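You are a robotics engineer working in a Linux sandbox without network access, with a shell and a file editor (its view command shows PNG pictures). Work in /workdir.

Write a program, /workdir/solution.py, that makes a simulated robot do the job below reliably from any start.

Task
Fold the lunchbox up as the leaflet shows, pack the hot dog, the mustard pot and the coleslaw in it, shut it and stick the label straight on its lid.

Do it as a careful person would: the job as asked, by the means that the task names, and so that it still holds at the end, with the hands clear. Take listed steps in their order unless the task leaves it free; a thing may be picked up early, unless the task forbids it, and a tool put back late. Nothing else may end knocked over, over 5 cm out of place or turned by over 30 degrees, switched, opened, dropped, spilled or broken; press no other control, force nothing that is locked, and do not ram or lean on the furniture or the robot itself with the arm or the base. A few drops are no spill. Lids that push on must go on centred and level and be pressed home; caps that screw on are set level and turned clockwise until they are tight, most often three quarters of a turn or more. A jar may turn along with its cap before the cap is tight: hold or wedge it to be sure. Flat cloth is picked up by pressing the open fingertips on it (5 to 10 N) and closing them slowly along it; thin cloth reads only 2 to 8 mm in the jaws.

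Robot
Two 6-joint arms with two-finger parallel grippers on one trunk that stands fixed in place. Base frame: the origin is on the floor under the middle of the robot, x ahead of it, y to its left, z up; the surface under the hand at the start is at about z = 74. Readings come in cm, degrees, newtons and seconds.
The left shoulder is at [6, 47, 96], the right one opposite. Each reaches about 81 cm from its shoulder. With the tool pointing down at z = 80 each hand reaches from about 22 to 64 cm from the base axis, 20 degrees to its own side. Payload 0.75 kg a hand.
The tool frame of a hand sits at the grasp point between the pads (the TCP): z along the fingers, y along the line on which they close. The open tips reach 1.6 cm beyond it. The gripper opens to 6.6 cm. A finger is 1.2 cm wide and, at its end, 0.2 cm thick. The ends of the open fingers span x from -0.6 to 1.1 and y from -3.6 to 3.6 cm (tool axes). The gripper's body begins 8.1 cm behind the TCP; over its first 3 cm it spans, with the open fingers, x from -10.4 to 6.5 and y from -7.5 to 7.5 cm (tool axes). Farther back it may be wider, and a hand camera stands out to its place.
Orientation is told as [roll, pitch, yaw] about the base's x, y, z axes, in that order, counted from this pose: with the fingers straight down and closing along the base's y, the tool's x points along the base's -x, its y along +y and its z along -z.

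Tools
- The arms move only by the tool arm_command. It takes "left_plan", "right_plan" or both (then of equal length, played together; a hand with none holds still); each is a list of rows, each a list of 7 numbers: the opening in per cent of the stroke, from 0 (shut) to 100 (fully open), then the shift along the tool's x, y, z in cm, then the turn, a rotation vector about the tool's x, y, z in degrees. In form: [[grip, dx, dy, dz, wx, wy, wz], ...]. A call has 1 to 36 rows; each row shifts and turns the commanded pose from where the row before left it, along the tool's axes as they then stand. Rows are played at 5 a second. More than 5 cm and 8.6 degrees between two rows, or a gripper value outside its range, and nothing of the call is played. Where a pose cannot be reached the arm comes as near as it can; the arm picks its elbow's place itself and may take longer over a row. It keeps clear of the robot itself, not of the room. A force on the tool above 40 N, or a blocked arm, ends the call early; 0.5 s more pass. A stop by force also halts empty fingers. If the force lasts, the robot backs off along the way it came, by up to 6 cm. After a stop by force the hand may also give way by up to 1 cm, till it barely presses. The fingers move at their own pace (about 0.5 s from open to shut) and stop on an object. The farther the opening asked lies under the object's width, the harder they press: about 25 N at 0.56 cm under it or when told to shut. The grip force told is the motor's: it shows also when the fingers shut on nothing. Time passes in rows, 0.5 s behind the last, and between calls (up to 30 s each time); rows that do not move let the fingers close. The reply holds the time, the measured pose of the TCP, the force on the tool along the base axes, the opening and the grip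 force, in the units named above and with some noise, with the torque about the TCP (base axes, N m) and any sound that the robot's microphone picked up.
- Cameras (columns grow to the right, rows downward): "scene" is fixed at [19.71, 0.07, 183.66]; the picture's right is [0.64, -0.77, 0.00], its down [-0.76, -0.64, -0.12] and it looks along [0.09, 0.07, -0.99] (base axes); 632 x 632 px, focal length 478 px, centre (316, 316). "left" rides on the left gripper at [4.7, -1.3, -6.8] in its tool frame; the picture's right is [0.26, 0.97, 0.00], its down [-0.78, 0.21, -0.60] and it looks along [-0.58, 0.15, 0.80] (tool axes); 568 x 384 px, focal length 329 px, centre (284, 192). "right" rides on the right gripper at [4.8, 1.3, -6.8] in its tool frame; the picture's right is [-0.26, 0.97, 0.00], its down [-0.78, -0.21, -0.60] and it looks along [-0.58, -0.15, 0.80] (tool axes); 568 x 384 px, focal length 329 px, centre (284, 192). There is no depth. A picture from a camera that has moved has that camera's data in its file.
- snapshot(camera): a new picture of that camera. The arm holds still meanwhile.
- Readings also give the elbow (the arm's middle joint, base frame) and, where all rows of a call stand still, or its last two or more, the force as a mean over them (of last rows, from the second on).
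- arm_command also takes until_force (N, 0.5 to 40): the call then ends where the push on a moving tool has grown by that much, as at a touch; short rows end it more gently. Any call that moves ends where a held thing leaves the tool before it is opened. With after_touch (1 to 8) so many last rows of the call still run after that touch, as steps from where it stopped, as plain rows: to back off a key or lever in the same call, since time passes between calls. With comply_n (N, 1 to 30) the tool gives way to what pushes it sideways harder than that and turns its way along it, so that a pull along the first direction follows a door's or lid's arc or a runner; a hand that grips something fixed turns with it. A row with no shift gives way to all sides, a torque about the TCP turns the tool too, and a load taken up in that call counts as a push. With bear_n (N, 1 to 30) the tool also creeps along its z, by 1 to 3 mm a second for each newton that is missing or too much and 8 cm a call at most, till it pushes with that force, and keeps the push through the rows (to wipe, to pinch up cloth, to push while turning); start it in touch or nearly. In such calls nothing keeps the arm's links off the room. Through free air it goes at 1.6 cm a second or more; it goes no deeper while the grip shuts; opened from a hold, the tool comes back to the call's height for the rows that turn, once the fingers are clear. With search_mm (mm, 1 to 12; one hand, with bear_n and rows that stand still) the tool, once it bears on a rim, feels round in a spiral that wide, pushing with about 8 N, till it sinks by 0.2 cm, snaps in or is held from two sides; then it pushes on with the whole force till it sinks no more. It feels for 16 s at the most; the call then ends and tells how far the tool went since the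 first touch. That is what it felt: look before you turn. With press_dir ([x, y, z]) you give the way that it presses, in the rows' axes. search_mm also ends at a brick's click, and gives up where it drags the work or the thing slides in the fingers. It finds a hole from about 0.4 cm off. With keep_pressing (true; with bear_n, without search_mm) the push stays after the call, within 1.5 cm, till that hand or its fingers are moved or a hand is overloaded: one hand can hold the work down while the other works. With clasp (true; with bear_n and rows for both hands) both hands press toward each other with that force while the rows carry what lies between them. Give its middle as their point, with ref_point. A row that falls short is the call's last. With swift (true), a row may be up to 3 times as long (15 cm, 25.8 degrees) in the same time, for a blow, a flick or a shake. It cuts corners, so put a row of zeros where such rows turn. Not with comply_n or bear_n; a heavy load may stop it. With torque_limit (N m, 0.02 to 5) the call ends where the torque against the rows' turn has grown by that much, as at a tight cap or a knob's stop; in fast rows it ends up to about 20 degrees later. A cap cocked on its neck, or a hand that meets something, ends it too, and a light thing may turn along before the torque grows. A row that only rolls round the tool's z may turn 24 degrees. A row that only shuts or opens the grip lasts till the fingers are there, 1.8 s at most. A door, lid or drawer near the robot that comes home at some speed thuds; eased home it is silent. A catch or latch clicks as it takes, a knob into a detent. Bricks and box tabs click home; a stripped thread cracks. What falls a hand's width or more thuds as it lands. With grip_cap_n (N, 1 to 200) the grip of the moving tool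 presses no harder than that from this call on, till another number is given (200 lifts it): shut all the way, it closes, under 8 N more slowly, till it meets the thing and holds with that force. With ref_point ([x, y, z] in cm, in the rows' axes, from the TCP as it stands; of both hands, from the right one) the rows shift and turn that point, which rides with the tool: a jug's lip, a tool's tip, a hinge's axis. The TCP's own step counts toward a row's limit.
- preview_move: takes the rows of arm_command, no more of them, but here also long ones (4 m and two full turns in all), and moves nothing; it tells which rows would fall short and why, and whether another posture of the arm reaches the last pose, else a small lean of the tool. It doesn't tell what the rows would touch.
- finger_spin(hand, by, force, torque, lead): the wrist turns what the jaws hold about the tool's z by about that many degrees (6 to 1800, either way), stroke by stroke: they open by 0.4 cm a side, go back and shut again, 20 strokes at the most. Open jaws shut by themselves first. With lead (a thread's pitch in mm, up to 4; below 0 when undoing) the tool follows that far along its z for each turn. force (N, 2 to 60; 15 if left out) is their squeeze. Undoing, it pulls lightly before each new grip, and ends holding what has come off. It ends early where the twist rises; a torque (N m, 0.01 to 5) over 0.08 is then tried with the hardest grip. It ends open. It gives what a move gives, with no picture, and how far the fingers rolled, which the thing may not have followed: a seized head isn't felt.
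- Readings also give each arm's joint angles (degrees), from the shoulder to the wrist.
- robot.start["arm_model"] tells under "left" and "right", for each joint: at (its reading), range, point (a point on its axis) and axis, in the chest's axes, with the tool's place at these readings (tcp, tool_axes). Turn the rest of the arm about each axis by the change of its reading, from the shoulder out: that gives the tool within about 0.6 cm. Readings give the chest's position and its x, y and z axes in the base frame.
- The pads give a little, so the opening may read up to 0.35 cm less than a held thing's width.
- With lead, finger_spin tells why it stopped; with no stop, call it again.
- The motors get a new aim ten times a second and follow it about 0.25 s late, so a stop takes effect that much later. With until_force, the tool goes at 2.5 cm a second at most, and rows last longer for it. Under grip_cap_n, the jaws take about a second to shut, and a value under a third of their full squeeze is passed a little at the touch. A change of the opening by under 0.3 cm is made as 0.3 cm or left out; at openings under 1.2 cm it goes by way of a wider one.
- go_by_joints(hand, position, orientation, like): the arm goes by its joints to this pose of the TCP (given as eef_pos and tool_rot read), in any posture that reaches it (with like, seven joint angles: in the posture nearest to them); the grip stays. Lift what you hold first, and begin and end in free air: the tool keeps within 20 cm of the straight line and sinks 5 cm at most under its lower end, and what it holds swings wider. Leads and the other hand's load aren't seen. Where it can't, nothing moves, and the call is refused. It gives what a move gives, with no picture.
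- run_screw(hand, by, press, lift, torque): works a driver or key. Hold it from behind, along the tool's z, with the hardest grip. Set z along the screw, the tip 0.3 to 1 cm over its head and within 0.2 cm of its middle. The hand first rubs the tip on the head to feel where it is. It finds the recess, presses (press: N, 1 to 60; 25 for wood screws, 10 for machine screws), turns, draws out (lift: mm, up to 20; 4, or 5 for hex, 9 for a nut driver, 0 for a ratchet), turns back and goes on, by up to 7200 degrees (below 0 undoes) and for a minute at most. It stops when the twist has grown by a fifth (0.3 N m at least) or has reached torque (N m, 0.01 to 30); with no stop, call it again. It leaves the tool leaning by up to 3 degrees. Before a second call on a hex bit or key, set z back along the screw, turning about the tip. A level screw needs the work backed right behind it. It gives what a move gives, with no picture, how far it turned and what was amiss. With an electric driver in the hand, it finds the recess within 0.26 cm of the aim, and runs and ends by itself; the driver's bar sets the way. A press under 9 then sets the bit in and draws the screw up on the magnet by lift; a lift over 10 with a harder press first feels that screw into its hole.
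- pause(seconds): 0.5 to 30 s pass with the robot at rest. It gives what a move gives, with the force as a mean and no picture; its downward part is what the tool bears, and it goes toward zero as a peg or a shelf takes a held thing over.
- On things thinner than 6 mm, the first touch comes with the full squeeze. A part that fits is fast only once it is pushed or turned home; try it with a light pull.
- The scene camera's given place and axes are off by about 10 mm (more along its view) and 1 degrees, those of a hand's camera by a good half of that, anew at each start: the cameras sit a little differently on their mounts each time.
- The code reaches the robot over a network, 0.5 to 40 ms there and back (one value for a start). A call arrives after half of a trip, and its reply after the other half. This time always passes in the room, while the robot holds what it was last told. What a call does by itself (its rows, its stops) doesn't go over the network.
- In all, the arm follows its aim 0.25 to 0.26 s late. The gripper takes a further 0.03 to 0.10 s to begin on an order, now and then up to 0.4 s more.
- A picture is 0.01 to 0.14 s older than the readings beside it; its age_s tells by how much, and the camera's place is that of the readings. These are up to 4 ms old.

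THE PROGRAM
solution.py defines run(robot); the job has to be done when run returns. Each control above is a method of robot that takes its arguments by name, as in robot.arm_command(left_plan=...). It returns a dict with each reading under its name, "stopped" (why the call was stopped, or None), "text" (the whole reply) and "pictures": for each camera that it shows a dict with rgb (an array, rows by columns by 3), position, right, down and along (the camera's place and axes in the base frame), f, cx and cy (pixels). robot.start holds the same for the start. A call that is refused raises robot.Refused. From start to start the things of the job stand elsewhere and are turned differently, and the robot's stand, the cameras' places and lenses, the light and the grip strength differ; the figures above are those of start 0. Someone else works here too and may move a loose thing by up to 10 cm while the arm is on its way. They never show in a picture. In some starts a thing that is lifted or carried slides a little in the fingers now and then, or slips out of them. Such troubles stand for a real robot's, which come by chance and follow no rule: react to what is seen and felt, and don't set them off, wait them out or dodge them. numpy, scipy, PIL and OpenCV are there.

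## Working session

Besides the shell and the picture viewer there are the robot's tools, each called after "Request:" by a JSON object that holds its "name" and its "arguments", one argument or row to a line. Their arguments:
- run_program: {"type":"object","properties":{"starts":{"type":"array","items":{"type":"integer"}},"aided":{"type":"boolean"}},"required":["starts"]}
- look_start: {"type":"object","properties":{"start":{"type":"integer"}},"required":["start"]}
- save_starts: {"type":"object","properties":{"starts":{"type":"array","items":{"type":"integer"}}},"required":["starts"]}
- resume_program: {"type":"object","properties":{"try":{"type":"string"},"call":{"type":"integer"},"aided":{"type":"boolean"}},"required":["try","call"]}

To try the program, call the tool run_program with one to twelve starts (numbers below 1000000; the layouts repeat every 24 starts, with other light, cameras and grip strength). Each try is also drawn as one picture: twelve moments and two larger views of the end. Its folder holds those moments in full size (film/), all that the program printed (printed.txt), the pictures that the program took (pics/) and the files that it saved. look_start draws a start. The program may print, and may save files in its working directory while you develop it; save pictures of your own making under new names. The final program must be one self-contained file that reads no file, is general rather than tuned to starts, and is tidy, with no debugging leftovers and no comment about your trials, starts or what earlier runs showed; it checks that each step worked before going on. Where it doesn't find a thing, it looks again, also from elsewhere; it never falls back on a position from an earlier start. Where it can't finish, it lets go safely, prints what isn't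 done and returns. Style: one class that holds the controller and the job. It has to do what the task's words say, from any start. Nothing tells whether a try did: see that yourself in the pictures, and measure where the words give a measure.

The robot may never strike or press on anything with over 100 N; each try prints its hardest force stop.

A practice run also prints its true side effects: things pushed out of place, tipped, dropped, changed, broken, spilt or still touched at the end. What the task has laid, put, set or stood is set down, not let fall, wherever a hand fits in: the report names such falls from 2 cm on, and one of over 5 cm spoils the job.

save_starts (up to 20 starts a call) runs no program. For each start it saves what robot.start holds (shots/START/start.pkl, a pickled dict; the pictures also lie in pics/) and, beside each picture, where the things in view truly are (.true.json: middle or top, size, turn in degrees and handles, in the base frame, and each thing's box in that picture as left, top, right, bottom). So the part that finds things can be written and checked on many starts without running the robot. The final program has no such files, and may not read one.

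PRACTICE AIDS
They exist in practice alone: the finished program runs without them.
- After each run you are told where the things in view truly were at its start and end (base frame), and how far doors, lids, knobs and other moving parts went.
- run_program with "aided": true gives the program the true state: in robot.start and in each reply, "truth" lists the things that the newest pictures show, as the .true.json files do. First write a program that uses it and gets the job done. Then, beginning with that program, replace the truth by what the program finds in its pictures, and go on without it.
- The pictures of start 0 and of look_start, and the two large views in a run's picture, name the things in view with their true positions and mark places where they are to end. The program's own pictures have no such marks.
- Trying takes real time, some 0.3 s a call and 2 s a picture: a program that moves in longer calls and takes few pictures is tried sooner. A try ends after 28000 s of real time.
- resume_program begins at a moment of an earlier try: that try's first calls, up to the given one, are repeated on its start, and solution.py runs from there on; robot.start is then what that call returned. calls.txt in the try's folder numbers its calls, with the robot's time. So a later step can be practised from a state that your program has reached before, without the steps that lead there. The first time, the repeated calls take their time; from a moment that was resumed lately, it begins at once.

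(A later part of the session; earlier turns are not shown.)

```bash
        grips, options = [grip for grip in self.food_grips(name, (0, -14, 14, -26, 26)) if grip[2] > .3], []
        for place in sorted(places, key=lambda place: norm(place[:2] - origin[:2]))[:6]:
            for grip, tilt, room in grips:
                release = pose_at(to_world(place, to_local(origin, grip.p)), rot_z(yaw - origin[2]) @ grip.R, STROKE)
                room = min(room, *(self.room('left', raised(release, z), others) for z in (0, 8)))
                if room > .3:
                    roll = max(abs(self.solve('left', pose)[5]) for pose in (grip, release))
                    options.append((room - .02 * abs(tilt) - .003 * roll - .02 * norm(place[:2] - origin[:2]),
                                    grip, release, place))
        return max(options, key=lambda option: option[0])[1:] if options else None

    def food_in_the_way(self):
        names = [name for name, place in self.food.items() if block_rim(food_block(name, place))[:, 1].min() < 40.5]
        return sorted(names, key=lambda name: (name != 'hot dog', -self.food[name][1]))

    def put_aside(self, name, blocked):
        def plan():
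            choice[:] = self.parking(name, blocked) or ()
            if not choice:
                raise RuntimeError(f'there is no room to put the {name} aside')
            return choice[0]

        choice = []
        grip = self.pick(name, plan)
        _, release, place = choice
        self.carry(name, raised(grip, 4.4), raised(release, 4.4))
        self.set_down(name, release)
        self.food[name] = place
        self.go('left', raised(release, 6), grip_cap_n=200)

    # ---- Making room

    def lay_out(self):
        """Put the food aside and slide the blank square in front of the robot."""
        self.seek_label()
        self.survey(target=(8, 0, 0))
        self.seek_food(*FOOD)
        for _ in FOOD:
            blocked = [block for place in np.linspace(self.box, BLANK_PLACE, 3) for block in self.card_blocks(place)]
            name = next((name for name in self.food_in_the_way() if self.parking(name, blocked)), None)
            if name:
                self.put_aside(name, blocked)
        if not self.blank_in_place():
            self.slide_blank()
            self.survey(target=(8, 0, 0))
            self.seek_food(*FOOD)
        if self.blank_in_place() and not self.food_in_the_way():
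            self.done.add('laid out')

    def blank_in_place(self):
        return (abs(self.box - BLANK_PLACE) < [.8, 1.2, 3]).all()

    def slide_blank(self):
        def stroke(hand, x, y, tilt, roll):
            R = aim(-65 * SIDE[hand], tilt, -SIDE[hand] * roll)
            return [pose_at(to_world(place, [x, SIDE[hand] * y, 0]), R) for place in places]

        def merit(hand, option):
            room = min(self.room(hand, raised(pose, z), blocks) for pose in stroke(hand, *option)[::2] for z in (0, 4))
            return min(room, 2.5) - .03 * abs(option[1] - 13) - .02 * abs(option[0]) - .02 * option[2]

        places, blocks = np.linspace(self.box, BLANK_PLACE, 7), self.surroundings('table')
        spots = (0, 12), (4, 12), (4, 15), (4, 20), (-3, 20), (4, 7), (10, 8), (16, 7)
        options = [(*spot, tilt, roll) for spot in spots for tilt in (10, 22, 34) for roll in (60, 110)]
        ways = {hand: stroke(hand, *max(options, key=partial(merit, hand))) for hand in HANDS}
        self.travel({hand: raised(way[0], 2) for hand, way in ways.items()})
        self.move({hand: way[:1] + [pressed(pose, 3) for pose in way] for hand, way in ways.items()}, speed=5, dwell=1)
        self.move({hand: [raised(way[-1], 4)] for hand, way in ways.items()})

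    # ---- Front and back walls

    def pry(self, hand, hinge, azimuth, length, R, start, end, force):
        """Catch a panel's free edge with one fingertip and lift it about its hinge."""
        def at(radius, z, gap=3.8, push=0.0):
            return pose_at(self.spot(*hinge, z) - radius * inward, R, gap, finger, push * inward)

        inward = self.toward(cos(azimuth), sin(azimuth))
        finger = -np.sign(R[:, 1] @ inward)
        radius, z = length * cos(start) + .8, max(-.2, length * sin(start) - 1.5)
        self.travel({hand: at(radius, z + 3.5, STROKE)})
        self.go(hand, at(radius, z + 1, STROKE), at(radius, z, STROKE), speed=8)
        z = max(z, z + self.measured(hand).p[2] - self.goal[hand].p[2] + .15)
        arc = [at(length * cos(angle) - .2, z + length * (sin(angle) - sin(start)),
                  push=force * np.interp(angle, [20, 60], [1, .2])) for angle in np.linspace(start, end, 6)]
        self.go(hand, *[shifted(self.goal[hand], gap=3.8)] * 3, *arc, speed=5)

    def at_wing(self, back, wing=0.0, depth=1.3, gap=0.0, floor=0.0, place=None):
        """The left hand on the left wing, which serves as a handle for the lid and the back wall."""
        place = self.box if place is None else place
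        R, shift = panel_frames({'floor': floor, 'back': back, 'left wing': wing})['left wing']
        point = R @ [20 + .21 * depth, 9.2 + depth, -.25 * (gap > 0)] + shift
        return pose_at(to_world(place, point), rot_z(place[2]) @ R @ aim(-102, 90, 90), gap, -1 * (gap > 0))

    def lift_wing(self):
        """Pry the left wing off the table, far enough for a finger to get under it."""
        self.pin('right', self.inward('right', 20, 5, .25, 28, -15), 20)
        for _ in range(5):
            angle = max(self.angles['left wing'], 0)
            self.pry('left', (20, 9.2), -90, 5.35, self.facing(-90, 7, -90), angle, 45 + .8 * angle, 7)
            self.go('left', shifted(self.goal['left'], self.toward(0, 2.2, .5), STROKE), speed=8)
            self.go('left', shifted(self.goal['left'], self.toward(-7, 0, 1)), dwell=1)
            self.fit_box([self.look('left'), self.look('scene')], {'left wing': (-1, 60)}, 1, 4)
            if self.angles['left wing'] > 15:
                return self.go('right', raised(self.goal['right'], 0), pressed(self.goal['right'], 12))
        raise RuntimeError('the wing does not come off the table')

    def take_wing(self):
        def under(y, z):
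            return pose_at(to_world(self.box, R @ [21, y, z] + shift), self.at_wing(back, bend).R, 4, -1)

        back = max(0, self.angles['back'] + .55 * self.angles['lid'])
        if back < 8 and self.angles['left wing'] < 15:
            self.lift_wing()
        else:
            self.pin('right', self.inward('right', -3, 9, .25, 45, -10), 15)
        bend, low = max(self.angles['left wing'], np.interp(back, [0, 50, 90], [40, 15, 0])), -ramp(back, 2, 10)
        R, shift = panel_frames({'back': back})['lid']
        self.travel({'left': under(16.5, 4 + 5 * low)})
        self.go('left', under(15.5, low), under(13.2, low), self.at_wing(back, bend, 3.8, 4),
                self.at_wing(back, bend, gap=3), self.at_wing(back, bend, gap=1.3), self.at_wing(back, bend), speed=5)
        self.pinch('left', 'wing')
        return back

    def fold_back(self):
        """Stand the back wall up and set its crease, and break the front wall's crease."""
        needs_setting, needs_breaking = self.angles['back'] < 68, self.angles['front'] < 12
        back = self.take_wing()
        self.unsure.update({'back': (-1, 120), 'lid': (-30, 30), 'left wing': (-30, 60), 'right wing': (-45, 30)})
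        pin = self.inward('right', -3, 9, .25, 45, -10)
        self.go('right', raised(self.goal['right'], 0), raised(self.goal['right'], 1.5), raised(pin, 1.5), pin,
                pressed(pin, 15))
        self.go('left', *(self.at_wing(angle, np.interp(angle, [0, 50, 90], [40, 15, 0]))
                          for angle in np.linspace(back, 90, 10)[1:]), *map(self.at_wing, (75, 60, 50)))
        places = np.linspace(self.box, WALL_PLACE, 6)
        self.move({'left': [self.at_wing(50, place=place) for place in places],
                   'right': [pressed(self.inward('right', -3, 9, .25, 45, -10, place=place), 10) for place in places]},
                  speed=6)
        self.box = WALL_PLACE
        self.angles.update({'back': 48, 'lid': 3, 'left wing': 3})
        self.fit_box([self.look('right'), self.look('scene')], {})
        if needs_setting:
            self.set_back_crease()
        else:
            self.go('left', *(self.at_wing(angle, -3) for angle in (60, 70, 80)))
            self.go('right', raised(self.goal['right'], 0), self.inward('right', -3, 21, 4, 45, -10))
        self.angles.update({'back': 80, 'lid': 0, 'left wing': 0})
        self.grip('right', STROKE)
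        self.fit_box([self.look('right'), self.look('scene')], {})
        if needs_breaking:
            self.break_front_crease()
        self.go('left', shifted(self.at_wing(80), gap=5), shifted(self.at_wing(80, depth=9), gap=5), speed=8)
        self.doubt('left back ear', 'right back ear')
        self.survey()

    def set_back_crease(self):
        """Card keeps about six tenths of a fold, so lay the wall far over and hold it there."""
        def behind(angle, y, off):
            return self.inward('right', 6.4 + 5 * cos(angle) + off * sin(angle), y,
                               .15 + 5 * sin(angle) - off * cos(angle), 45, 25, 110)

        pin = self.goal['right']
        self.move({'left': [self.at_wing(angle, -3) for angle in range(60, 131, 10)], 'right': [pressed(pin, 16)]})
        self.go('right', raised(pin, 0), raised(pin, 1), self.inward('right', -3, 19, 2.5, 45, -10))
        self.move({'left': [self.at_wing(140, -3)], 'right': [behind(140, 19, 3), behind(140, 6, 3), behind(140, 6, .4)]})
        self.move({'left': [self.at_wing(149, -3)], 'right': [pressed(behind(149, 6, .4), 10)]}, speed=3)
        self.call('pause', seconds=9)
        self.go('right', behind(149, 6, 3), behind(140, 19, 3), self.inward('right', -3, 19, 8, 45, -10))
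        self.go('left', *(self.at_wing(angle, -3) for angle in range(140, 79, -10)))

    def break_front_crease(self):
        """Hold the front wall flat on the table and tip the rest of the blank up over it."""
        pin = self.inward('right', -8.5, 0, .25, 16, -45, 110)
        self.pin('right', pin, 18)
        self.expect('front', 22, -1, 60)
        self.go('left', *(self.at_wing(80, -3, floor=angle) for angle in (10, 20, 30, 40, 52)), speed=8, dwell=5)
        self.go('left', self.at_wing(80, -3, floor=28))
        self.go('right', pin, shifted(pin, [0, -3, 5]))
        self.go('left', self.at_wing(80, -3, floor=14), self.at_wing(80, -3), speed=8)

    def fold_front(self):
        """Lift the front wall with a fingertip, lay it far over and hold it there."""
        def arc(angle, force=0):
            point = self.spot(-6.4 - 5 * cos(angle) - .2 * sin(angle), -5, .15 + 5 * sin(angle) - .2 * cos(angle))
            R = self.facing(0, np.interp(angle, [75, 140], [10, 25]), -90)
            return pose_at(point, R, 3.8, -np.sign(R[:, 1] @ self.toward(1, 0)),
                           force * self.toward(sin(angle), 0, cos(angle)))

        self.pin('right', self.inward('right', 2, 11.3, .25, 42, -10), 26)
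        start = self.angles['front']
        if start < 50:
            self.pry('left', (-6.4, -5), 0, 6.3, self.facing(0, 10, -90), start, 60, 6)
        else:
            self.travel({'left': raised(arc(start - 20), 4)})
            self.go('left', arc(start - 20))
        self.expect('front', 88, 10, 130)
        for hand in HANDS:
            self.expect(f'{hand} front ear', -15, -50, 20)
        self.go('left', *(arc(angle, 4) for angle in range(75, 136, 15)), arc(149, 12), speed=5)
        self.call('pause', seconds=9)
        self.go('left', *map(arc, (130, 110, 95, 75)), raised(arc(75), 4), speed=6)
        self.go('right', raised(self.goal['right'], 0), raised(self.goal['right'], 1.5))
        self.survey()

    # ---- Holding the box by its front wall

    def holds(self, hand):
        return self.hold is not None and self.hold.hand == hand

    def handle(self, lift=0.0, gap=0.0):
        hand, place = self.hold.hand, self.hold.place
        if 'right side' in self.done:
            return self.inward(hand, -6.4, 5.3, 5.1 + lift, 44, roll=0, gap=gap, place=place)
        return self.inward(hand, -6.4, 4, 4 + lift, 25, roll=0, gap=gap, place=place)

    def hold_box(self, hand, place):
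        """Take the box by its front wall, put it in place, and let the other hand see where it stands."""
        if not self.holds(hand):
            self.release_box()
            lean = 5 * cos(self.angles['front'])
            self.hold = SimpleNamespace(hand=hand, place=self.box)
            self.travel({hand: shifted(self.handle(5, 5), self.toward(-lean, 0))})
            self.go(hand, shifted(self.handle(1, 5), self.toward(-lean, 0)), self.handle(0, 5), speed=8)
            self.pinch(hand, 'front wall')
            self.angles['front'] = 90
        self.shift_box(place)
        self.survey()
        if (abs(self.box - place) > [1, 1, 3]).any():
            self.shift_box(place)
            self.survey()

    def shift_box(self, place):
        hand, lifted = self.hold.hand, self.handle(1.5)
        if (abs(self.box - place) > [.5, .5, 1.5]).any():
            self.hold.place, self.box = self.hold.place + place - self.box, np.array(place, float)
            self.go(hand, lifted, self.handle(1.5), self.handle(), speed=6)

    def release_box(self):
        if self.hold:
            self.go(self.hold.hand, self.handle(), *[self.handle(0, 4)] * 3, self.handle(6, 4))
            self.hold = None

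    # ---- Ears and side walls

    def side_place(self, hand):
        """Where the box has to stand for a hand to work low at its side."""
        if hand == 'left':
            return np.array([39, max(4, self.feeder_edge() + 25.5), 0])
        return np.array([38, np.clip(self.feeder_edge() + 40, 12, 21), 0])

    def fold_ears(self, hand):
        def at(wall, angle):
            lean = 90 if wall == 'front' else np.interp(angle, [30, 140], [90, 78])
            lean = self.angles[wall] - 4 if angle < -30 else lean
            R, shift = panel_frames({wall: lean, f'left {wall} ear': angle})[f'left {wall} ear']
            return self.inward(hand, *(R @ [9.6 if wall == 'back' else -9.6, 14.4, -.5] + shift), 52, -10)

        self.hold_box(OTHER[hand], self.side_place(hand))
        self.go(OTHER[hand], pressed(self.handle(), 15))
        for wall in ('back', 'front'):
            ear = f'{hand} {wall} ear'
            if self.angles[ear] < 70:
                first = self.angles[ear] - 25
                self.travel({hand: shifted(at(wall, first), self.toward(0, 4 * SIDE[hand]))})
                self.expect(ear, 84, -30, 130)
                self.go(hand, at(wall, first))
                self.go(hand, *(at(wall, angle) for angle in np.linspace(first, 150, 13)), speed=6, dwell=15)
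                self.go(hand, *(at(wall, angle) for angle in (120, 90, 60)), self.inward(hand, 0, 18.5, 4, 52, -10),
                        speed=10)
        self.doubt('back', 'lid', f'{hand} wing')
        self.survey()

    def at_side(self, hand, y, z, tilt, gap, finger):
        """The outer (1) or the inner (-1) fingertip at a point across the side wall."""
        pose = self.inward(hand, -1, y, z, tilt, lean=np.interp(tilt, [25, 50], [-18, 0]))
        return pose_at(pose.p, pose.R, gap, SIDE[hand] * finger)

    def raise_side(self, hand):
        """Lift the box, lower its side onto a finger, and turn the side up with that finger."""
        def arc(angle, radius):
            return self.at_side(hand, 10.32 + radius * cos(angle) + .2 * sin(angle),
                                .15 + radius * sin(angle) - .2 * cos(angle), 50, STROKE, 1)

        self.go(OTHER[hand], self.handle(3.5), speed=6)
        self.travel({hand: self.at_side(hand, 25.5, 7, 45, STROKE, 1)})
        self.go(hand, *(self.at_side(hand, y, 1, 45, STROKE, 1) for y in (25.5, 22)), speed=8)
        self.expect(f'{hand} outer', 43, -1, 90)
        self.move({OTHER[hand]: [self.handle(), pressed(self.handle(), 20)], hand: [arc(10, 11.8)]}, speed=4)
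        self.go(hand, *(arc(angle, np.interp(angle, [40, 90], [11.8, 10.5])) for angle in range(20, 91, 10)),
                speed=8, dwell=8)
        self.go(hand, arc(70, 11), arc(45, 12), arc(40, 15.5))

    def straighten_back(self, hand):
        """Push the back wall upright, so that its ear stands low enough for the side to roll over it."""
        def at(angle, y):
            return self.inward(hand, 6.9 + 5 * cos(angle), y, 5 * sin(angle), 55, 25, 110)

        self.travel({hand: at(45, 18)})
        self.go(hand, at(45, 8.3))
        self.go(hand, at(70, 8.3), at(96, 8.3), speed=5, dwell=5)
        self.go(hand, at(60, 8.3), at(60, 18))
        self.expect('back', 86, 60, 100)

    def roll_side(self, hand):
        """Fold the side over the ears, squeeze it low down and draw its tabs into their slots."""
        def rising(angle):
            return self.at_side(hand, 10.32 + 10 * cos(angle) + .2 * sin(angle),
                                .15 + 10 * sin(angle) - .2 * cos(angle), 58, 4.6, -1)

        def over(angle):
            y = 10.32 - 3.7 * sin(angle) + .2 * cos(angle)
            tilt = min(58, np.degrees(np.arccos((10.55 - y) / 4.8)))
            return self.at_side(hand, y, WALL + 3.7 * cos(angle) + .2 * sin(angle), tilt, 4.6, -1)

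        def down(angle):
            radius, tilt = np.interp(angle, [30, 90], [3, 4.2]), np.interp(angle, [0, 30, 60], [35, 28, 10])
            y = 9.62 - radius * cos(angle) - .2 * sin(angle)
            return self.at_side(hand, y, WALL - radius * sin(angle) + .2 * cos(angle), tilt,
                                (10.55 - y) / cos(tilt) - .2, -1)

        def astride(z, gap, tilt=0):
            return self.at_side(hand, 10.55, z, tilt, gap, 1)

        first = self.angles[f'{hand} outer'] - 8
        self.travel({hand: shifted(rising(first), self.toward(0, 4.5 * SIDE[hand], 2))})
        self.go(hand, rising(first))
        self.go(hand, *map(rising, np.linspace(first, 90, 6)[1:]), speed=8)
        if self.box[1] > 12.5:
            shift = np.array([0, 12 - self.box[1], 0])
            self.box, self.hold.place = self.box + shift, self.hold.place + shift
            self.go(OTHER[hand], raised(self.goal[OTHER[hand]], .3))
            self.move({hand: [rising(90)], OTHER[hand]: [self.handle(.3), pressed(self.handle(), 20)]}, speed=5)
        for part, angle in (('outer', 90), ('top', 82), ('inner', 97)):
            self.expect(f'{hand} {part}', angle, 0, 100)
        self.clicks = 0
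        self.go(hand, *map(over, range(15, 91, 15)), speed=5)
        self.go(hand, *map(down, (15, 30, 45)), astride(2.4, 3.3, 3), astride(.8, 3.3), speed=4)
        self.go(hand, shifted(astride(1, .9, 5), gap=0), speed=2, dwell=3)
        self.go(hand, pressed(shifted(astride(.5, .9), gap=0), 18), dwell=3, grip_cap_n=8)
        self.go(hand, *[shifted(astride(.6, .9), gap=3)] * 2, raised(astride(.9, .9), 8, 3), speed=8, grip_cap_n=200)

    def fold_side(self, hand):
        self.hold_box(OTHER[hand], self.side_place(hand))
        if self.angles[f'{hand} outer'] < 28:
            self.raise_side(hand)
        self.go(OTHER[hand], pressed(self.handle(), 20))
        if self.angles['back'] < 85:
            self.straighten_back(hand)
        self.roll_side(hand)
        if self.clicks >= 2:
            self.done.add(f'{hand} side')
            for name in ('front', 'back', f'{hand} front ear', f'{hand} back ear'):
                self.angles[name] = 90
            self.unsure = {}
        self.doubt('lid', f'{hand} wing')
        self.survey()

E
cat > p5.py <<'E'
    # ---- Packing

    def packed(self, name):
        rim = to_local(self.box, block_rim(food_block(name, self.food[name])))
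        return (abs(rim[:, :2]) < [6.9, 10]).all()

    def pack(self, name):
        def plan():
            grips = [(room - .003 * abs(self.solve('left', pose)[5] + 45), pose)
                     for pose, _, room in self.food_grips(name, (tilt,)) if room > 0]
            if not grips:
                raise RuntimeError(f'there is no room to take the {name}')
            return max(grips, key=lambda grip: grip[0])[1]

        x, y, azimuth, tilt = PACKING[name]
        if name == 'hot dog':
            self.hold_box('right', PACKING_PLACE)
            self.go('right', pressed(self.handle(), 10))
        else:
            self.release_box()
            self.survey()
        self.seek_food(name)
        R = self.facing(azimuth, tilt)
        if not self.packed(name):
            grip = self.pick(name, plan)
            release = pose_at(self.spot(x, y, 1.3) + R[:, 2] * [1, 1, 0], R, min(STROKE, FOOD[name][1] + .8))
            beside = pose_at(self.spot(-3, 25, 5.4), R)
            self.carry(name, raised(grip, 4.4), *self.sweep('left', raised(grip, 4.4), beside), raised(beside, 3.2),
                       shifted(release, self.toward(-2.5, 0, 7.3)), raised(release, 7), speed=12)
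            self.set_down(name, release)
            self.go('left', raised(release, 3.7), speed=6, grip_cap_n=200)
            self.food[name] = np.r_[self.spot(x, y)[:2], self.box[2] + azimuth]
        if name == 'hot dog':
            self.push_hot_dog(R)
        self.go('left', pose_at(self.spot(-3, y, 10), R, self.goal['left'].gap))
        self.survey('left')
        self.travel({'left': self.lookout('left', self.spot(0, 0, 3), self.box[2] - 30, 15, 18)})
        place = self.find_food([self.look('left')], name, np.r_[self.box[:2], self.box[2] + 90], 9, 27, .3)
        if place is None:
            raise RuntimeError(f'the {name} is not in the box')
        del self.food[name]
        self.done.add(name)

    def push_hot_dog(self, R):
        """The hand has no room next to the lid, so a finger slides the hot dog to the back wall."""
        def at(x, z, lean=0):
            return pose_at(self.spot(x, 0, z), rot_z(self.box[2]) @ rot_y(-lean) @ rot_z(-self.box[2]) @ R)

        self.go('left', at(-.5, 5), at(-.5, 5), at(-4, 5), at(-4, 1.8), at(-2, 1.8, 3), at(.55, 1.8, 9), at(-.7, 1.8, 5),
                speed=5)

    # ---- The lid

    def fold_wing(self, hand):
        """Turn a wing in with one finger and squeeze it against the lid to set its crease."""
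        def at(angle):
            radius = np.interp(angle, [40, 110], [4.4, 3.8])
            give = np.interp(angle, [-30, 10, 55, 110, 150], [0, 1.8, 1.8, 0, -.6])
            x = WALL - give - radius * sin(angle) + .25 * cos(angle)
            pose = self.inward(hand, x, 9.2 + radius * cos(angle) + .25 * sin(angle), 11.5, 70,
                               np.interp(angle, [20, 90], [22, 0]), 0)
            return pose_at(pose.p, pose.R, 5.5 if angle < 100 else 6.6 - give - x,
                           -np.sign(pose.R[:, 1] @ self.toward(1, 0)))

        self.hold_box(OTHER[hand], LID_PLACE)
        outward = self.toward(0, 8 * SIDE[hand])
        self.travel({hand: shifted(at(-35), outward)})
        self.expect(f'{hand} wing', 94, -30, 130)
        self.go(hand, at(-35))
        self.go(hand, *map(at, range(-15, 136, 15)), at(158), speed=5, dwell=2)
        self.call('pause', seconds=8)
        self.go(hand, at(135), at(110), at(80), shifted(at(80), outward), speed=8)
        self.doubt('lid', 'flap')
        self.survey()

    @staticmethod
    def on_flap(lid, flap, radius, off=0.0):
        """x and z of a point at a radius from the tuck flap's crease and some way off its outer face."""
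        return (WALL - LID * sin(lid) - radius * sin(lid + flap) + off * cos(lid + flap),
                WALL + LID * cos(lid) + radius * cos(lid + flap) + off * sin(lid + flap))

    def fold_flap(self):
        def at(lid, flap, gap=0.0, radius=1.4):
            x, z = self.on_flap(lid, flap, radius)
            return self.inward('left', x, 4, z, 22, roll=0, lean=-lid - flap, gap=gap)

        self.hold_box('right', LID_PLACE)
        lid, flap = self.angles['lid'], self.angles['flap']
        self.travel({'left': at(lid, flap, STROKE, 7.5)})
        self.go('left', at(lid, flap, STROKE))
        self.pinch('left', 'tuck flap')
        self.expect('lid', 5, -30, 45)
        self.expect('flap', 54, -20, 100)
        self.go('left', *(at(np.interp(share, [0, .4], [lid, -5]), flap + share * (110 - flap))
                          for share in np.linspace(0, 1, 12)[1:]), dwell=5)
        self.go('left', at(5, 80), at(15, 55))
        self.go('left', at(8, 56), at(8, 56, 4), at(8, 56, 4), at(8, 56, 4, 8), speed=8)
        self.survey()

    def shut_lid(self):
        """Ride the flap's crease with a finger on either side, and steer the flap behind the front wall."""
        def astride(x, z, lean, gap, finger, force):
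            pose = self.inward('left', x, -1.5, z, 13, roll=0, lean=lean)
            return pose_at(pose.p, pose.R, gap, finger * np.sign(pose.R[:, 1] @ self.toward(1, 0)), -force * UP)

        def by_flap(lid, flap, force=0, gap=6.2, off=.25):
            x, z = self.on_flap(lid, flap, 4, off)
            depth = .15 - (x - WALL) * cos(lid) - (z - WALL) * sin(lid)
            lean = np.degrees(np.arccos(np.clip(depth / gap, -1, 1))) - lid
            return astride(x, z, min(np.interp(lid, [0, 30], [-10, 0]), lean), gap, -1, force)

        def by_lid(lid, lean, radius):
            return astride(WALL - radius * sin(lid), WALL + .25 + radius * cos(lid), lean, STROKE, 1, 5)

        def backstop(x, y):
            return self.inward('right', x, y, 4.5, 55, 25, 110)

        self.release_box()
        self.survey()
        lid, flap = self.angles['lid'], self.angles['flap']
        self.travel({'left': by_flap(lid, flap - 4, off=2), 'right': backstop(9, 15)})
        self.go('right', backstop(8.5, 7), backstop(7.1, 6))
        self.expect('lid', 90, -10, 95)
        self.expect('flap', 89, -20, 120)
        self.go('left', by_flap(lid, flap + 6), by_flap(max(lid, .6 * lid + 9), 92, 4), by_flap(max(lid, 25), 102, 4),
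                speed=5)
        for angle, fold in ((36, 110), (48, 114), (60, 116), (68, 114)):
            self.trim('left')
            self.go('left', by_flap(angle, fold, 5, 4.9), speed=4)
        self.trim('left')
        self.go('left', by_lid(71, -22, 8.2), speed=3, dwell=2)
        self.go('left', by_lid(80, -8, 8.2), by_lid(90, 0, 9), speed=2, dwell=5)
        self.bias['left'] = np.zeros(6)
        self.move({'left': [raised(self.goal['left'], 6)], 'right': [backstop(9, 8), backstop(9, 15)]})
        self.survey()
        if self.angles['lid'] > 86:
            self.done.add('shut')

    # ---- The label

    def take_label(self):
        """Scoop the overhanging end up with one finger, pinch it and peel the label off its feeder."""
        def at(tilt, bend, gap=5.0, back=0.0):
            R = aim(self.label[2], tilt, -90)
            edge = to_world(self.label, [-2.9 - 2.8 * cos(bend) - back, 0, LABEL_HEIGHT + 2.8 * sin(bend)])
            return pose_at(edge + 1.3 * R[:, 2], R, gap, -np.sign(R[2, 1]))

        self.seek_label()
        self.travel({'right': self.lookout('right', to_world(self.label, LABEL_HEIGHT * UP), self.label[2], 8, 21)})
        place = self.find_label([self.look('right')], self.label, 2, 8)
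        if place is None:
            raise RuntimeError('the label is not where it was seen')
        self.label, blocks = place, self.surroundings('label', 'feeder')
        tilt = next((tilt for tilt in (40, 35, 30, 25) if self.room('right', at(tilt, 0, back=.5), blocks) > .4), 20)
        self.travel({'right': raised(at(tilt, 0, back=.5), 4)})
        self.go('right', at(tilt, 0, back=.5), speed=6)
        self.go('right', *(at(tilt, bend) for bend in np.linspace(0, 90 - tilt, 5)),
                *(at(tilt, 90 - tilt, gap) for gap in (4, 3, 2, 1, 0, 0, 0)), speed=2)
        self.go('right', shifted(self.goal['right'], rot_z(self.label[2]) @ [5.6, 0, 10.7]), speed=4)

    def stick_label(self):
        """Land the label's far end on the lid, lay the rest down after it, and press it on all along."""
        def laying(angle, gap=0.0):
            R = self.facing(0, 42, -90)
            point = self.spot(5.9 - 9.65 * cos(angle), LABEL_Y, 6.4 + 9.65 * sin(angle))
            return pose_at(point, R, gap, -np.sign(R[2, 1]))

        def dab(x):
            return self.inward('left', x, LABEL_Y, 6.3, lean=-8, gap=3.5)

        self.take_label()
        self.survey('left')
        self.go('right', *self.sweep('right', self.goal['right'], raised(laying(59), 5)), raised(laying(59), 2), speed=16)
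        self.go('right', laying(59), speed=3, dwell=2)
        self.go('right', *map(laying, (50, 41, 32, 24, 16, 10)), speed=4)
        self.pin('left', dab(4.2), 8)
        self.go('right', *(laying(10, gap) for gap in (1, 2, 2, 2)))
        self.go('right', *(shifted(laying(10, 2), self.toward(x, 0, z)) for x, z in ((-1.5, -.4), (-3, 1.2))), speed=2)
        self.go('right', raised(self.goal['right'], 6))
        self.travel({'right': self.parked('right')})
        self.done.add('label laid')
        self.go('left', *(pose for x in np.linspace(5.2, -4.8, 11) for pose in (
            raised(dab(x + .5), .9), raised(dab(x), .5), dab(x), *[pressed(dab(x), 6)] * 2, raised(dab(x), .6))))
        self.go('left', raised(self.goal['left'], 5))
        place = self.find_label(self.survey(), np.r_[self.spot(.2, LABEL_Y)[:2], self.box[2]], 5, 24, WALL)
        if place is None:
            raise RuntimeError('the label is not on the lid')
        self.done.add('labelled')

    # ---- The whole job

    def next_step(self):
        """The first thing that is not yet as it should be, and the step that sees to it."""
        angles, done = self.angles, self.done
        begun = any(angles[f'{hand} back ear'] > 45 for hand in HANDS)
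        steps = [('find the blank', 'calibrated' in done, self.calibrate),
                 ('make room', 'laid out' in done, self.lay_out),
                 ('raise the back wall', begun or angles['back'] >= 68 and angles['front'] >= 12, self.fold_back),
                 ('raise the front wall', begun or angles['front'] >= 70, self.fold_front)]
        steps += [(f'fold the {hand} ears', min(angles[f'{hand} front ear'], angles[f'{hand} back ear']) >= 70,
                   partial(self.fold_ears, hand)) for hand in ('right', 'left')]
        steps += [(f'lock the {hand} side', f'{hand} side' in done, partial(self.fold_side, hand)) for hand in HANDS]
        steps += [(f'pack the {name}', name in done, partial(self.pack, name)) for name in FOOD]
        if 'shut' not in done:
            steps += [(f'fold the {hand} wing', angles[f'{hand} wing'] >= 85, partial(self.fold_wing, hand))
                      for hand in ('right', 'left')]
            steps += [('fold the tuck flap', angles['flap'] >= 35, self.fold_flap), ('shut the lid', False, self.shut_lid)]
        steps.append(('stick the label on', 'labelled' in done, self.stick_label))
        return [(what, step) for what, finished, step in steps if not finished]

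    def let_go(self):
        """Put down what is carried, open the fingers and draw both hands back."""
        self.hold, self.bias = None, {hand: np.zeros(6) for hand in HANDS}
        if self.carried:
            hand, pose = self.carried
            self.carried = None
            self.go(hand, raised(self.goal[hand], max(0, pose.p[2] + 8 - self.goal[hand].p[2])), raised(pose, 8, 0),
                    raised(pose, 0, 0), pose, dwell=3)
        for hand in HANDS:
            if .1 < self.measured(hand).gap < 3:
                self.grip(hand, 3, grip_cap_n=200)
        self.travel({hand: self.parked(hand) for hand in HANDS})

    def attempt(self, what, step):
        self.tries[what] += 1
        try:
            if 'upset' in self.done:
                self.let_go()
                if 'calibrated' in self.done:
                    self.survey()
                self.done.remove('upset')
            step()
        except (RuntimeError, ValueError) as trouble:
            print(f'While trying to {what}: {trouble}')
            self.done.add('upset')

    def work(self):
        steps = self.next_step()
        while steps and self.tries[steps[0][0]] < 5:
            self.attempt(*steps[0])
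            steps = self.next_step()
        self.done.discard('upset')
        self.attempt('let go', self.let_go)
        print('Not done: ' + ', '.join(what for what, _ in steps) if steps else 'The lunchbox is packed and labelled.')


def run(robot):
    LunchboxPacker(robot).work()
E
python3 - <<'E'
s=open('/workdir/src/p0.py').read()
s=s.replace("WALL, LID, LABEL_HEIGHT = 6.45, 12.5, 7.5\n","""# x and y at which each is set down in the box, and the hand's azimuth and tilt there
PACKING = {'hot dog': (-.2, 0, 90, -15), 'coleslaw': (-2.25, 3.6, 0, 14), 'mustard pot': (-2, -4, 0, 14)}
WALL, LID, LABEL_HEIGHT, LABEL_Y = 6.45, 12.5, 7.5, -2.0

# Places to which the box is brought so that both arms reach what they have to.
BLANK_PLACE = np.array([30.2, 6.6, 0])
WALL_PLACE = np.array([41.0, 7, 0])
PACKING_PLACE = np.array([38.0, 12, 0])
LID_PLACE = np.array([38.0, 6, 0])

""")
open('/workdir/src/p0.py','w').write(s)
E
sh /workdir/dev/build.sh; wc -l final.py
```

```text
1690 final.py
```

```bash
cd /workdir; ls; ls dev src; wc -l src/*.py dev/*.py; cat dev/build.sh; cat solution.py
```

```text
dev
pics
runs
shots
solution.py
src
start0
v
dev:
__pycache__
base0.py
build.sh
cal.pkl
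cal.py
calcache.pkl
core.py
data5.pkl
dry.py
flat.py
geo.py
jerr.py
job.py
job_old.py
kin.py
lab.py
mkdata.py
opt.py
t1.py
t2.py
t3.py
t4.py
t5.py
t6.py
t7.py
t8.py
t9.py
tv.py
util.py
vis.py

src:
final.py
p0.py
p1.py
p2.py
p3.py
p4.py
p5.py
  1690 src/final.py
   348 src/p0.py
   246 src/p1.py
   306 src/p2.py
   104 src/p3.py
   438 src/p4.py
   248 src/p5.py
    35 dev/base0.py
    60 dev/cal.py
   107 dev/core.py
    31 dev/dry.py
    63 dev/flat.py
    82 dev/geo.py
     5 dev/jerr.py
   241 dev/job.py
   179 dev/job_old.py
    47 dev/kin.py
   110 dev/lab.py
    30 dev/mkdata.py
    25 dev/opt.py
    13 dev/t1.py
    17 dev/t2.py
    10 dev/t3.py
    29 dev/t4.py
    34 dev/t5.py
    21 dev/t6.py
    15 dev/t7.py
    14 dev/t8.py
    16 dev/t9.py
    29 dev/tv.py
    41 dev/util.py
    85 dev/vis.py
  4719 total
cd /workdir/src; cat p0.py p1.py p2.py p3.py $(ls p[4-9].py 2>/dev/null) > final.py
import sys; sys.path.insert(0,'/workdir/dev')
from lab import *
def exp(s):
    h,o='right','left';Y=-1.5
    def at(b,t,gap=0,back=0,z=0):
        R=s.A(0,t,-90);return Pose(s.W(5.9-9.65*cosd(b)-back,Y,6.4+9.65*sind(b)+z),R,gap,-np.sign(R[2,1]))
    def look(tag,c=o):
        T=s.see(tag,[c]);L=T.get('label')
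        if L: print((np.array(L['centre'])+np.r_[s.shift[:2],0]-s.W(0,0))@Rz(s.box[2]),L['yaw']+90-s.box[2],L['tilt'],L['foot_top_z'])
    L=s.T['label'];s.take_label(np.array(L['centre'])+np.r_[s.shift[:2],0],L['yaw']+90)
    s.swing(left=s.S(o,-1,16,14,55,STROKE,roll=0));s.go(h,at(56,45,z=3));look('over')
    s.go(h,at(56,45),speed=3,hold=2);look('touch')
    s.go(h,[at(b,45) for b in(48,40,32)],speed=4);look('32')
    s.go(h,[at(b,46) for b in(24,16,10)],speed=4);look('10')
    dab=lambda x,z,N=0:Pose(s.W(x,Y,6.4+z),s.S(o,0,0,0,0,roll=90,lean=12).R,4,0,(0,0,-N))
    s.go(h,[at(10,46,g) for g in(1,2,2,2)]);look('open')
    s.go(h,[at(10,46,2,1.5,-.6),at(10,46,2,3,1)],speed=2);look('out')
    s.go(h,[at(10,46,2,3,8),s.S(h,-3,20,18,35,STROKE)]);look('gone')
    s.see('',['scene'])
def run(robot): lab(Dev,robot,exp,('079_start5',418))
```

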